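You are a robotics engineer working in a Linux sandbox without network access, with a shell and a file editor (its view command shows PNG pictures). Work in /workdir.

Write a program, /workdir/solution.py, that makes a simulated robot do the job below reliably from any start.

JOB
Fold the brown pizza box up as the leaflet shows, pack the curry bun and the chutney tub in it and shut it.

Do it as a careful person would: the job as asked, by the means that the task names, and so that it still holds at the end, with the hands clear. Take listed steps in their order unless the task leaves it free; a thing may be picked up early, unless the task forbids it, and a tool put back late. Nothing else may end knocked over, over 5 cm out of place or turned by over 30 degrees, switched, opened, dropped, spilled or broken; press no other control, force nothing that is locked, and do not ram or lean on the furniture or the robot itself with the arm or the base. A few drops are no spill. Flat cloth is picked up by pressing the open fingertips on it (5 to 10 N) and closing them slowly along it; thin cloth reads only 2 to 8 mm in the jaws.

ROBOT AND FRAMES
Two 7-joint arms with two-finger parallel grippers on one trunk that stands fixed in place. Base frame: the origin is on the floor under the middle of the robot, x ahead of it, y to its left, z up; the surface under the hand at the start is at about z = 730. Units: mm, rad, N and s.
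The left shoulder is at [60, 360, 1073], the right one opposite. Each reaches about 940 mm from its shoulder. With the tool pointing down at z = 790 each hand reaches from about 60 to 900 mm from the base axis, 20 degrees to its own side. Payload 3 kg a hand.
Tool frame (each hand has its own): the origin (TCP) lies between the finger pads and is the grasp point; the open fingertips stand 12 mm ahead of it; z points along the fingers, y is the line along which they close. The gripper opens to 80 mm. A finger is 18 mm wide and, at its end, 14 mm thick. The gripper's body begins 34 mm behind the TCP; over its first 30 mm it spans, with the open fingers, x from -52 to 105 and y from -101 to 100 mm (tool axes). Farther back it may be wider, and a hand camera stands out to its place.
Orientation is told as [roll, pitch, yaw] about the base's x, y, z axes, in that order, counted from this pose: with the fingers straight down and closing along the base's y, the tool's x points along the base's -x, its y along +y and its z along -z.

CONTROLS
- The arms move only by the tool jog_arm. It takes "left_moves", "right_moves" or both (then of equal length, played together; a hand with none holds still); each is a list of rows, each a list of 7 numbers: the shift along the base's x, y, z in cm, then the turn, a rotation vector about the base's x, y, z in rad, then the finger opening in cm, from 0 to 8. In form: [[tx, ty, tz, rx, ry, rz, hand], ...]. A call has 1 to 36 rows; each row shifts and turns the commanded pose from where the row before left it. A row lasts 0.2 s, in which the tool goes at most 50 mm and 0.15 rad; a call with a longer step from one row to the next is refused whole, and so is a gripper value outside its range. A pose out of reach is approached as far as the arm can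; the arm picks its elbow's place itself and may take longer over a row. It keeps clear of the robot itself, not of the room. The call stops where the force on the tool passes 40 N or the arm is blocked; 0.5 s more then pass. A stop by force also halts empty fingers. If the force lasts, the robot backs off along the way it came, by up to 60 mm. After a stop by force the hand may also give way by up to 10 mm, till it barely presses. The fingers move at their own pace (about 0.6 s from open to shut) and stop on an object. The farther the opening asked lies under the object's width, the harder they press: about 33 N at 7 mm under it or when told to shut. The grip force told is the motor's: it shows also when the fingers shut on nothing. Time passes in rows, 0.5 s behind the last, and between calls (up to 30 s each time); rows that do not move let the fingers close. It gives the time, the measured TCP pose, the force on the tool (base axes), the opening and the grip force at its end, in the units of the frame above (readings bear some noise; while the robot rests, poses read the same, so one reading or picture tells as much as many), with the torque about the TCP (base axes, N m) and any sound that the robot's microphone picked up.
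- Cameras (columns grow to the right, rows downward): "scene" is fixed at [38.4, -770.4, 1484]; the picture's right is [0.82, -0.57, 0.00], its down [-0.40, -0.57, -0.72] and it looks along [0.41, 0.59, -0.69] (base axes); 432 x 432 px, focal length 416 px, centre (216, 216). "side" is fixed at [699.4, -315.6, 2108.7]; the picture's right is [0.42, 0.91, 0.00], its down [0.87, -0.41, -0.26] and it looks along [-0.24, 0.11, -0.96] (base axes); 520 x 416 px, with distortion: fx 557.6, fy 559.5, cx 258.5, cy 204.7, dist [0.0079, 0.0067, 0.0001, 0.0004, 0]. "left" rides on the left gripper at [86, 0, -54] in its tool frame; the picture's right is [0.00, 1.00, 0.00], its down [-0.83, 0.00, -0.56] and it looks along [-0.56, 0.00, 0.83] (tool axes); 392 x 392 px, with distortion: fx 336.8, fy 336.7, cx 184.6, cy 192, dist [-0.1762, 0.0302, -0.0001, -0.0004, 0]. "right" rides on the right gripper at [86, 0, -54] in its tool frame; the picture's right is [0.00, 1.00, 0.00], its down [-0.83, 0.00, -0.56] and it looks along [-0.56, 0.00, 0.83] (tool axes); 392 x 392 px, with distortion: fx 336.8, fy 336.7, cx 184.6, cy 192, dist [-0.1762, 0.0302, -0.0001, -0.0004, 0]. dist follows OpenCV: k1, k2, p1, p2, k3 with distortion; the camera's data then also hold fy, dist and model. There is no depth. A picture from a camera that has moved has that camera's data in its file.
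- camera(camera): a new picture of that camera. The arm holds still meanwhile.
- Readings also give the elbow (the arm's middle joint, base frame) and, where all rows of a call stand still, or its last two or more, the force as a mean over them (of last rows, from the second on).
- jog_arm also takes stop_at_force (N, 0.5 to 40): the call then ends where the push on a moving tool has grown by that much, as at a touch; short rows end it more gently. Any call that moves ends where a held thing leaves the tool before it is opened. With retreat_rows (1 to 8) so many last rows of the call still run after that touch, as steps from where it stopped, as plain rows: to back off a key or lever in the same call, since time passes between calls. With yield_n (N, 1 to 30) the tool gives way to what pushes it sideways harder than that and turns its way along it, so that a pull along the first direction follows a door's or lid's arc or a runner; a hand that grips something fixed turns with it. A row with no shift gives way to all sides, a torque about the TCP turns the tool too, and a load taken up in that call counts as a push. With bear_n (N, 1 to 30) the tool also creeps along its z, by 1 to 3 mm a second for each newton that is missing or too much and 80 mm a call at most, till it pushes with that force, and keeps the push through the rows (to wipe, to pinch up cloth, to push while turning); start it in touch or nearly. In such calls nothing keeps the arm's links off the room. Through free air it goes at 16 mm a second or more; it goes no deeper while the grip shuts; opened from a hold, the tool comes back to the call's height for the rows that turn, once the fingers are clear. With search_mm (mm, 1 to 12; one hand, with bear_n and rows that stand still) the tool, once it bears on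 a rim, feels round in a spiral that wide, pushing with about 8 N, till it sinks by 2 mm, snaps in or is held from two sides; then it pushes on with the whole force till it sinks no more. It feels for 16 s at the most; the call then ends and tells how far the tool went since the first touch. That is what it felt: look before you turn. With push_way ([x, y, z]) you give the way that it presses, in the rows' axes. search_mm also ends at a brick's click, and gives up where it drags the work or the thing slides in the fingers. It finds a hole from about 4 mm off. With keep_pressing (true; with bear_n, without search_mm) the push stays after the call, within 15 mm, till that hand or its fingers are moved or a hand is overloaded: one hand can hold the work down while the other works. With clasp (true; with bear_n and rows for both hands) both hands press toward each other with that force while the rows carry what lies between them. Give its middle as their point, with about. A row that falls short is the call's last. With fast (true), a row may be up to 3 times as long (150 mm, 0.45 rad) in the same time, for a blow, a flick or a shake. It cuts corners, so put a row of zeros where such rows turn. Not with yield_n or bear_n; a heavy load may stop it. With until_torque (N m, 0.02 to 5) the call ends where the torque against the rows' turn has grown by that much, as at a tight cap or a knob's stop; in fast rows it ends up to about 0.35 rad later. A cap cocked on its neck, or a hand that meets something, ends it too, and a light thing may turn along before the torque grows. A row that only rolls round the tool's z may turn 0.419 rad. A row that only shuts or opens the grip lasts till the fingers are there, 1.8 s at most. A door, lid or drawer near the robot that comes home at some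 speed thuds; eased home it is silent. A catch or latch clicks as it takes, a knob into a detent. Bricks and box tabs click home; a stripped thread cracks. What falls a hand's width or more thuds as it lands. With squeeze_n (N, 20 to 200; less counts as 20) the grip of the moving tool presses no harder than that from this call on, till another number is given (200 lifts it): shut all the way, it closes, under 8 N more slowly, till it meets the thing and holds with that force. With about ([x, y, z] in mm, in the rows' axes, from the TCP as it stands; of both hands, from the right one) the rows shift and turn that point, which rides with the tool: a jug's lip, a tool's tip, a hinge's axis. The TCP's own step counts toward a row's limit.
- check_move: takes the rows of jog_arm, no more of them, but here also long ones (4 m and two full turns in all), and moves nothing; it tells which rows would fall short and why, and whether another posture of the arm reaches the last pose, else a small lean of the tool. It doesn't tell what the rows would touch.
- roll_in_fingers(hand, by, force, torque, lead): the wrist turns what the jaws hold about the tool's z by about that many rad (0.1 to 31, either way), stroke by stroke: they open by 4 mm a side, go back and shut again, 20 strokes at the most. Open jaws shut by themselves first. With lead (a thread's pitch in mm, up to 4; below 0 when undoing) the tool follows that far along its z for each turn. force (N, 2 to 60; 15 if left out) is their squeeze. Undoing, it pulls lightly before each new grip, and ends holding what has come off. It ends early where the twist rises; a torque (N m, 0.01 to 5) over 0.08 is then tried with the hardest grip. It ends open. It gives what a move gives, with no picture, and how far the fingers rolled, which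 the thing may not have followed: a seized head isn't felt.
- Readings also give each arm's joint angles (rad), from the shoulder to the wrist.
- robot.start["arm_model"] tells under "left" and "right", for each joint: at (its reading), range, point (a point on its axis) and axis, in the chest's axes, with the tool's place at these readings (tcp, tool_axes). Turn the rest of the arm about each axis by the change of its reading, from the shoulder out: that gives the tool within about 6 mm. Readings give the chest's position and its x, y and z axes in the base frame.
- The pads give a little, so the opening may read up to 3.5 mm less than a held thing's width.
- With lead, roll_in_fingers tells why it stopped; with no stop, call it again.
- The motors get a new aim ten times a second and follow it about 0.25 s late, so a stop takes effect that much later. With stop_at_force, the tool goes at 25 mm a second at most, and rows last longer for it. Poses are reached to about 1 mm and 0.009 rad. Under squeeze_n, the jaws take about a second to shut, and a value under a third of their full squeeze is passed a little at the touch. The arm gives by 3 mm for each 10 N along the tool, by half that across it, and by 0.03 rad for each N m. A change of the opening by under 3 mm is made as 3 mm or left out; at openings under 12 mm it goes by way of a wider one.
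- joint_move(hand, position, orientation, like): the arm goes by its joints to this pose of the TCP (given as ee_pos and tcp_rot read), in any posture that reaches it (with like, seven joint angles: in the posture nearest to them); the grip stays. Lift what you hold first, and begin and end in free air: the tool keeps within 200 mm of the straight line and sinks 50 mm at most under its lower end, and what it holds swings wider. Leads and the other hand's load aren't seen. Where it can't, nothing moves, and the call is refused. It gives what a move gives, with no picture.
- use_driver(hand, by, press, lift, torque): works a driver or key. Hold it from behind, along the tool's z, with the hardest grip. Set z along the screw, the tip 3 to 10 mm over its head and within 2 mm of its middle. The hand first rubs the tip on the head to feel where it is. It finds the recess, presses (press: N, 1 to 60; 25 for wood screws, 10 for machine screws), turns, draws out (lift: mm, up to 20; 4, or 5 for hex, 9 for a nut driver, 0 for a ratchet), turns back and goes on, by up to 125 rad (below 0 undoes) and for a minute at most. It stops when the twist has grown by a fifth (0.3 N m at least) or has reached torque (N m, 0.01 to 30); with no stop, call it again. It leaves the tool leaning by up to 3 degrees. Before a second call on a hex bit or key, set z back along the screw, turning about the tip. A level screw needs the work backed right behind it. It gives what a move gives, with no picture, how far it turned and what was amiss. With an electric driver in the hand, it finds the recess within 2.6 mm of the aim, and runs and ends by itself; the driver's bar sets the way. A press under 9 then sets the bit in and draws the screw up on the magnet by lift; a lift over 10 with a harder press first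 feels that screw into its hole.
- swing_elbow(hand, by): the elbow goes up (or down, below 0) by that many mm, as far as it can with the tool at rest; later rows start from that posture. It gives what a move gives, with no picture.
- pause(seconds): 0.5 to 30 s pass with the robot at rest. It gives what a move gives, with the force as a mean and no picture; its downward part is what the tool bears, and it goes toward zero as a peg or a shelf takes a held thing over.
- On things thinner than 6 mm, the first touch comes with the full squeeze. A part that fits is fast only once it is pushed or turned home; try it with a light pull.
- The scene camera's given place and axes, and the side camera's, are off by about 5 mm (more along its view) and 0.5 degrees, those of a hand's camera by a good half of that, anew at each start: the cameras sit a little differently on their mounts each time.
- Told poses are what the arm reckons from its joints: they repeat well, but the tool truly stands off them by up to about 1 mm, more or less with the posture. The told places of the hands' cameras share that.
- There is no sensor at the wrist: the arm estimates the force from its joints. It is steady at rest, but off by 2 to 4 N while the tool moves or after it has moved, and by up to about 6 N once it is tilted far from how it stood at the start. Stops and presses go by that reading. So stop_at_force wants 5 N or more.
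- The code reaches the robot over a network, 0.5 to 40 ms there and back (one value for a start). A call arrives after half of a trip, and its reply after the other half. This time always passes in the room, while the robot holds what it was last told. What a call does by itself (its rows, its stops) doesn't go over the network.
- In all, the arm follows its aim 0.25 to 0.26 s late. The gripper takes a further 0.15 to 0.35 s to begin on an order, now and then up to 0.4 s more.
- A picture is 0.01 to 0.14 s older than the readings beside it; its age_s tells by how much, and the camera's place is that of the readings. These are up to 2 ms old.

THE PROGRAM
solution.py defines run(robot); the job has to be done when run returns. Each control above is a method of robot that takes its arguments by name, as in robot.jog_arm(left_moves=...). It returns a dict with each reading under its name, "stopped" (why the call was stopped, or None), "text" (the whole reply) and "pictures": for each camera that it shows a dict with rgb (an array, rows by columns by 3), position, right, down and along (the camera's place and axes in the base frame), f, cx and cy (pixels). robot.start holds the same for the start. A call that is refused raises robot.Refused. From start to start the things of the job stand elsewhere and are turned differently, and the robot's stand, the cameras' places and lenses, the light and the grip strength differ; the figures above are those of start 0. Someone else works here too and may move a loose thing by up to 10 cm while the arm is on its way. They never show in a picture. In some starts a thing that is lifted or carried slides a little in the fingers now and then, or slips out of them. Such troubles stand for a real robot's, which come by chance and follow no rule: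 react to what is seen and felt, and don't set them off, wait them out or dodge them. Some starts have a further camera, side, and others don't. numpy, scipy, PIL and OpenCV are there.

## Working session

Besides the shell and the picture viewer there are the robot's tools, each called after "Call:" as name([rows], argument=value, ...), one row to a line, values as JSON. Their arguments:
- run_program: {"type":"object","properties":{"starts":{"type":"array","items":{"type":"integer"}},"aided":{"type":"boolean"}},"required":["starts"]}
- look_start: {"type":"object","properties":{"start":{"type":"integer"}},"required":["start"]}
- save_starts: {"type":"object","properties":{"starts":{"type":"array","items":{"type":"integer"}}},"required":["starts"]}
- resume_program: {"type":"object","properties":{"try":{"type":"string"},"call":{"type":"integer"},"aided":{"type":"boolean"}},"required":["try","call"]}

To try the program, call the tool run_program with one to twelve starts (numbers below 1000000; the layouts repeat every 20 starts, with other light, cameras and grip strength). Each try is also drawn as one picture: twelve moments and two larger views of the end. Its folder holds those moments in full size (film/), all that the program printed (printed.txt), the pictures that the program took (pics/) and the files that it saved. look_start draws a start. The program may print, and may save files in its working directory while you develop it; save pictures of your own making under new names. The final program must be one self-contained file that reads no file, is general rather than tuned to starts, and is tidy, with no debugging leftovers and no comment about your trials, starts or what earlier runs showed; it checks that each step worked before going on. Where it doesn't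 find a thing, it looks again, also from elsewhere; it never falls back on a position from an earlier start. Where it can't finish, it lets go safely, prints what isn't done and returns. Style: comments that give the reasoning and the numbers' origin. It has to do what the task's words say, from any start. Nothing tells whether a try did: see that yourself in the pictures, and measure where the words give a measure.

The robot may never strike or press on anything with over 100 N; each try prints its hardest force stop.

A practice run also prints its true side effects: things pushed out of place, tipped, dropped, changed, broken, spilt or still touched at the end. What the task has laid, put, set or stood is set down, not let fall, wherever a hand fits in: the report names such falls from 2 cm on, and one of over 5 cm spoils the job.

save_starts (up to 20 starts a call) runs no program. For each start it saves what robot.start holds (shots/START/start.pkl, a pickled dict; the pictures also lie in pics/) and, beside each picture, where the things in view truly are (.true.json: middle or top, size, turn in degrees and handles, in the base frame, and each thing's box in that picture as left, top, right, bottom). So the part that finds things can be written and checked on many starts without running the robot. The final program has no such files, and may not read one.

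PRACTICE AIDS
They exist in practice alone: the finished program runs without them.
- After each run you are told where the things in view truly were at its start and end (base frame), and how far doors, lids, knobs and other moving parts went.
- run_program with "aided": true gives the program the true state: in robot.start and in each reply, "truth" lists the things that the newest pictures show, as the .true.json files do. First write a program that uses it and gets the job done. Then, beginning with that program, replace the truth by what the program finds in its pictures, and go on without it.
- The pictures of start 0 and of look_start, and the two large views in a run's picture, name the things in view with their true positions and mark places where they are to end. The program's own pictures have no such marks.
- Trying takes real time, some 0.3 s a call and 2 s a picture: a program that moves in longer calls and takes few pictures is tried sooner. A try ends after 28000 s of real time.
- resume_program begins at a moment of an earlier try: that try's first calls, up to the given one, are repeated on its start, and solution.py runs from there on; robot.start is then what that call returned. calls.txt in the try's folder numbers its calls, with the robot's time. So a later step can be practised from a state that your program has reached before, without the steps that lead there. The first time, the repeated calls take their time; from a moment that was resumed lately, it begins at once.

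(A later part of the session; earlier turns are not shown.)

View /workdir/tmp/end116_a.png

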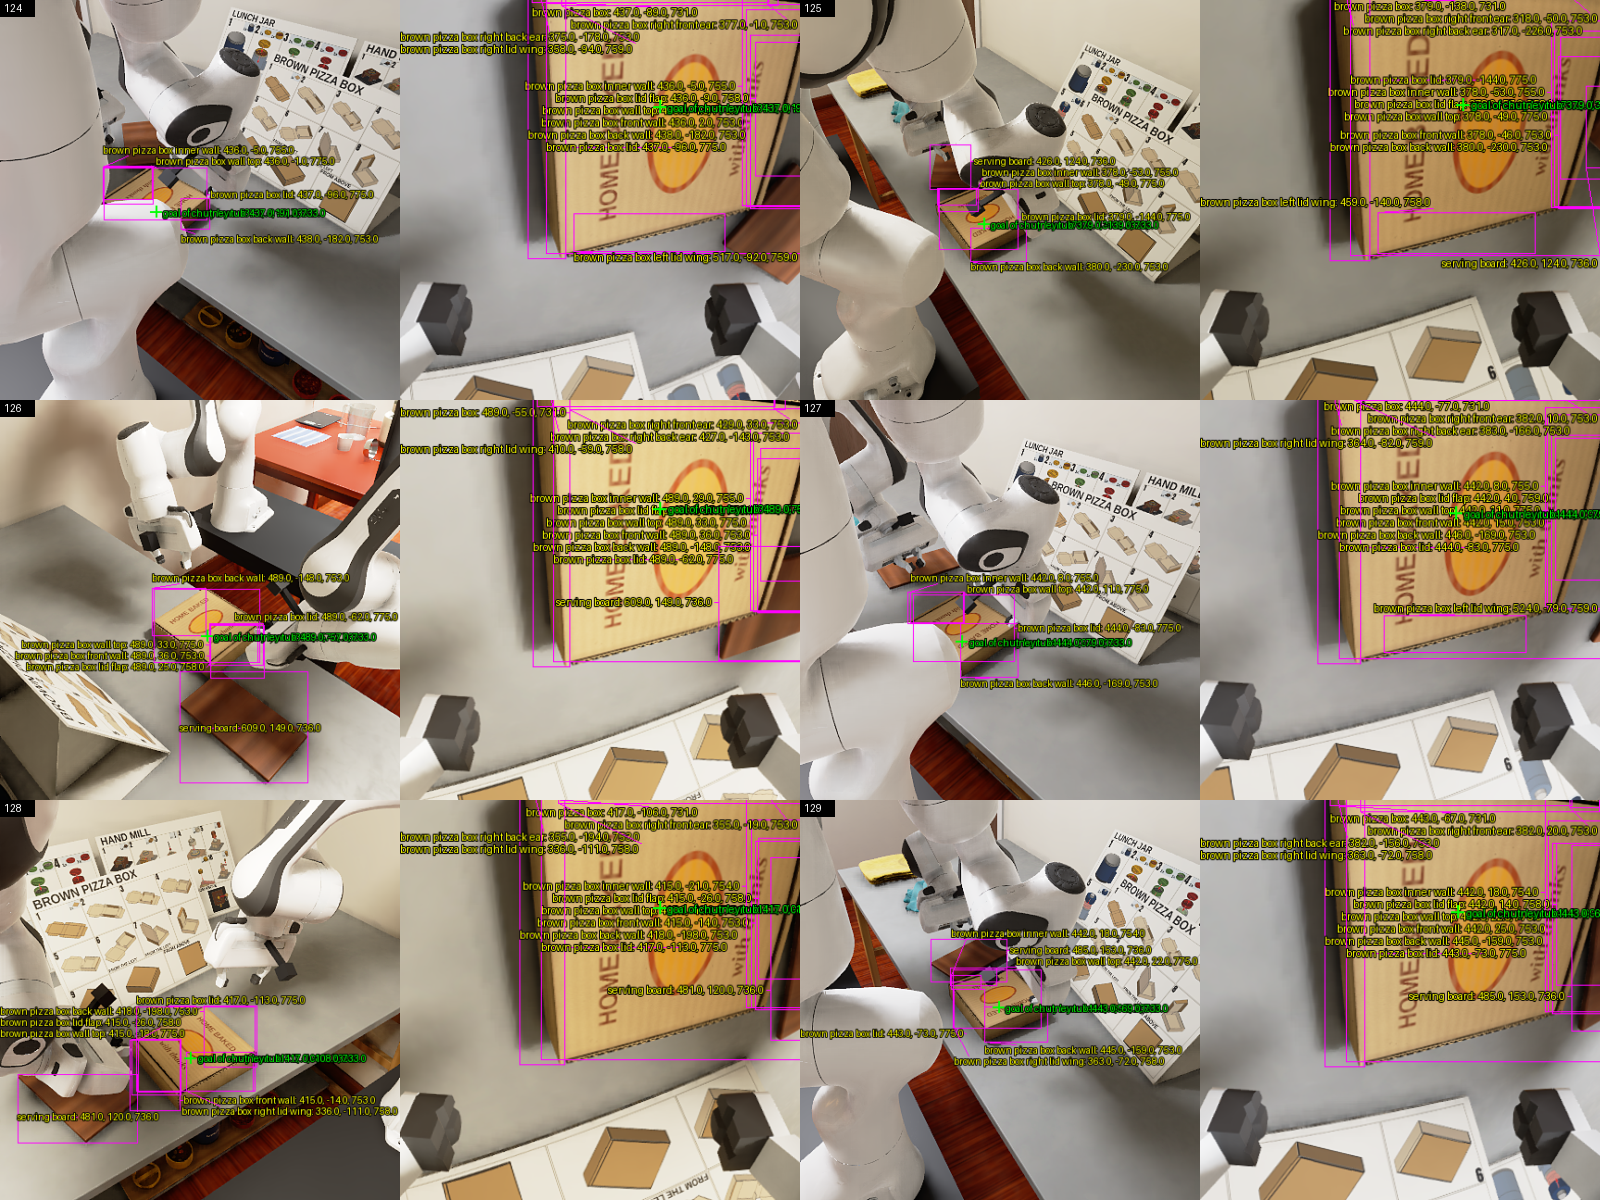

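View /workdir/tmp/end116_b.png

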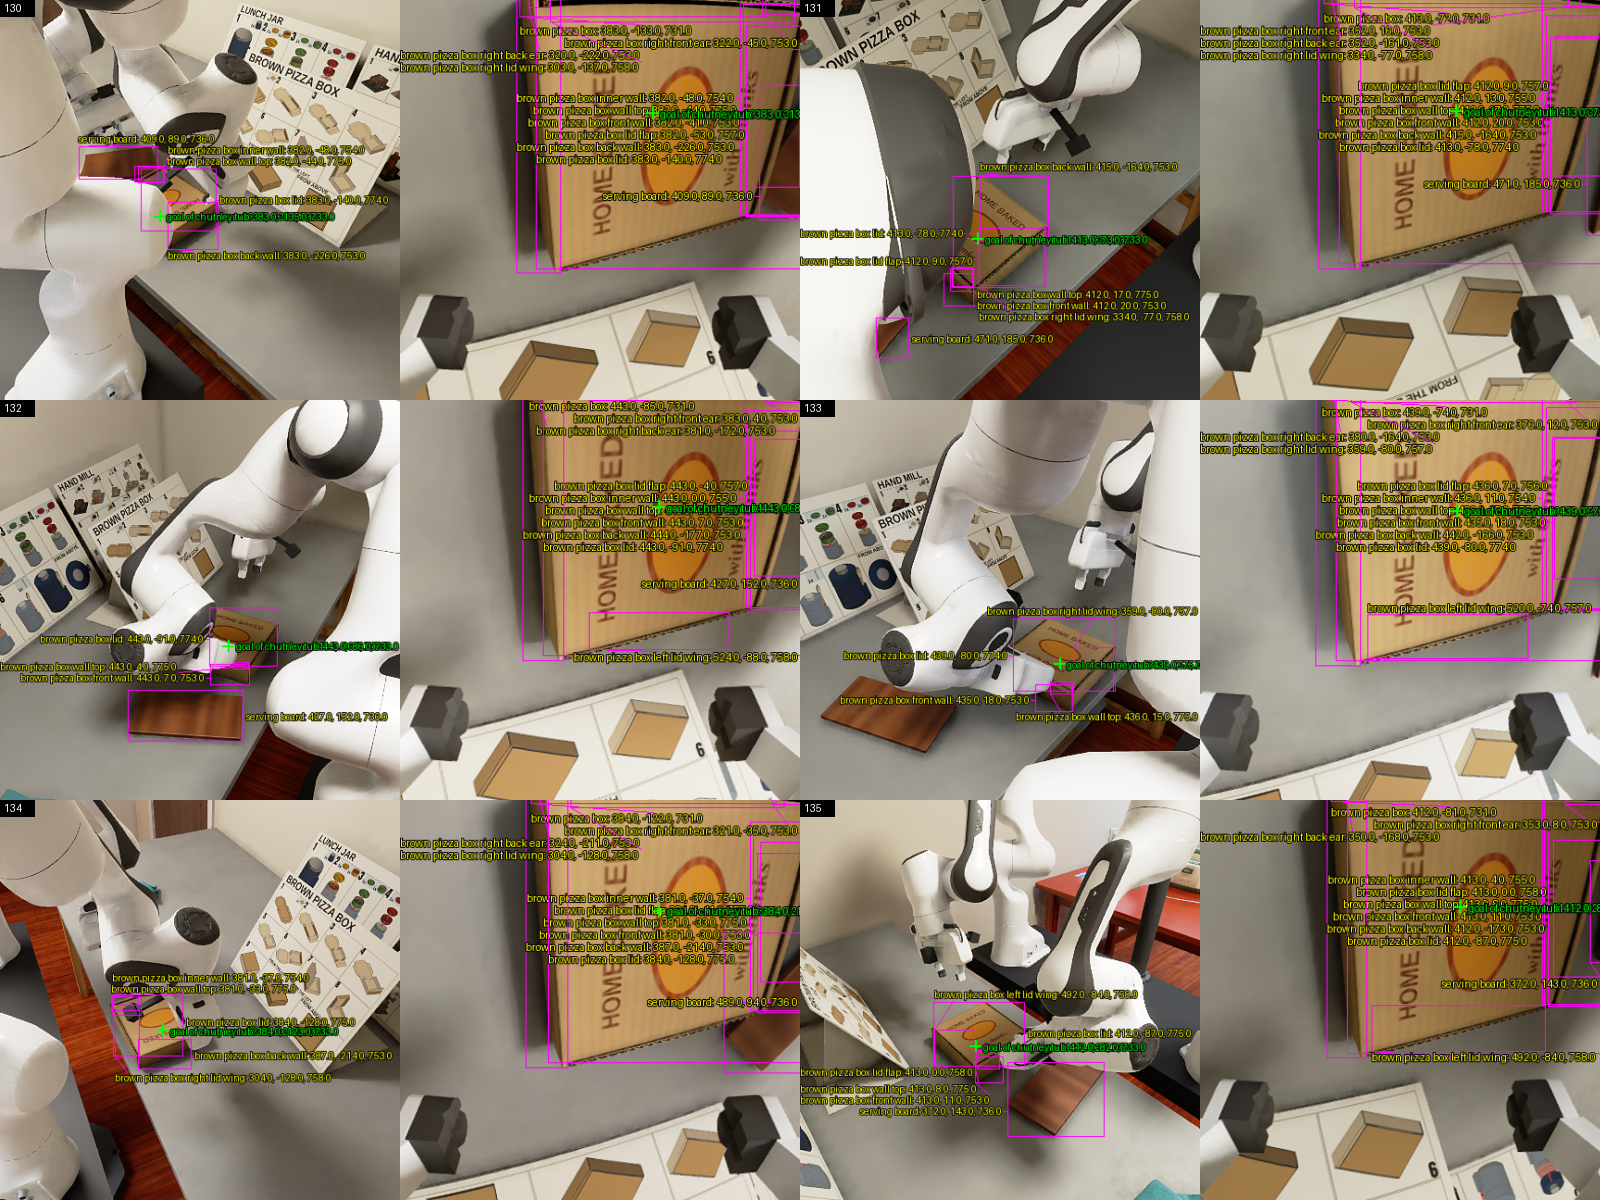

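```bash
cd /workdir && python3 -m py_compile solution.py && echo compiles; grep -nE '^(import|from) ' solution.py; grep -nE '\bopen\(|truth|pickle|imread|imwrite|np\.load|\.save\(|json|TODO|debug' solution.py; grep -n 'print(' solution.py
```

```text
compiles
16:import contextlib
17:import math
19:import cv2
20:import numpy as np
21:from scipy.optimize import least_squares
22:from scipy.spatial.transform import Rotation
422:    def footprint(self, box):
438:            inner = self.footprint(box.but({'x': x, 'y': y, 'yaw': yaw}))[:2 * half + 1, :2 * half + 1]
457:        other = (self.contrast > 0.16) & ~cv2.dilate(self.footprint(box), np.ones((9, 9))).astype(bool)
809:                print('Not done:', '; '.join(name for name, _ in steps[done:]))
811:        print('The box is folded, packed and shut.')
821:                print(f'Could not {name}: {trouble}')
849:                    print(f'A hand could not draw back: {trouble}')
1446:                print(f'The lid does not go down: {trouble}')
```

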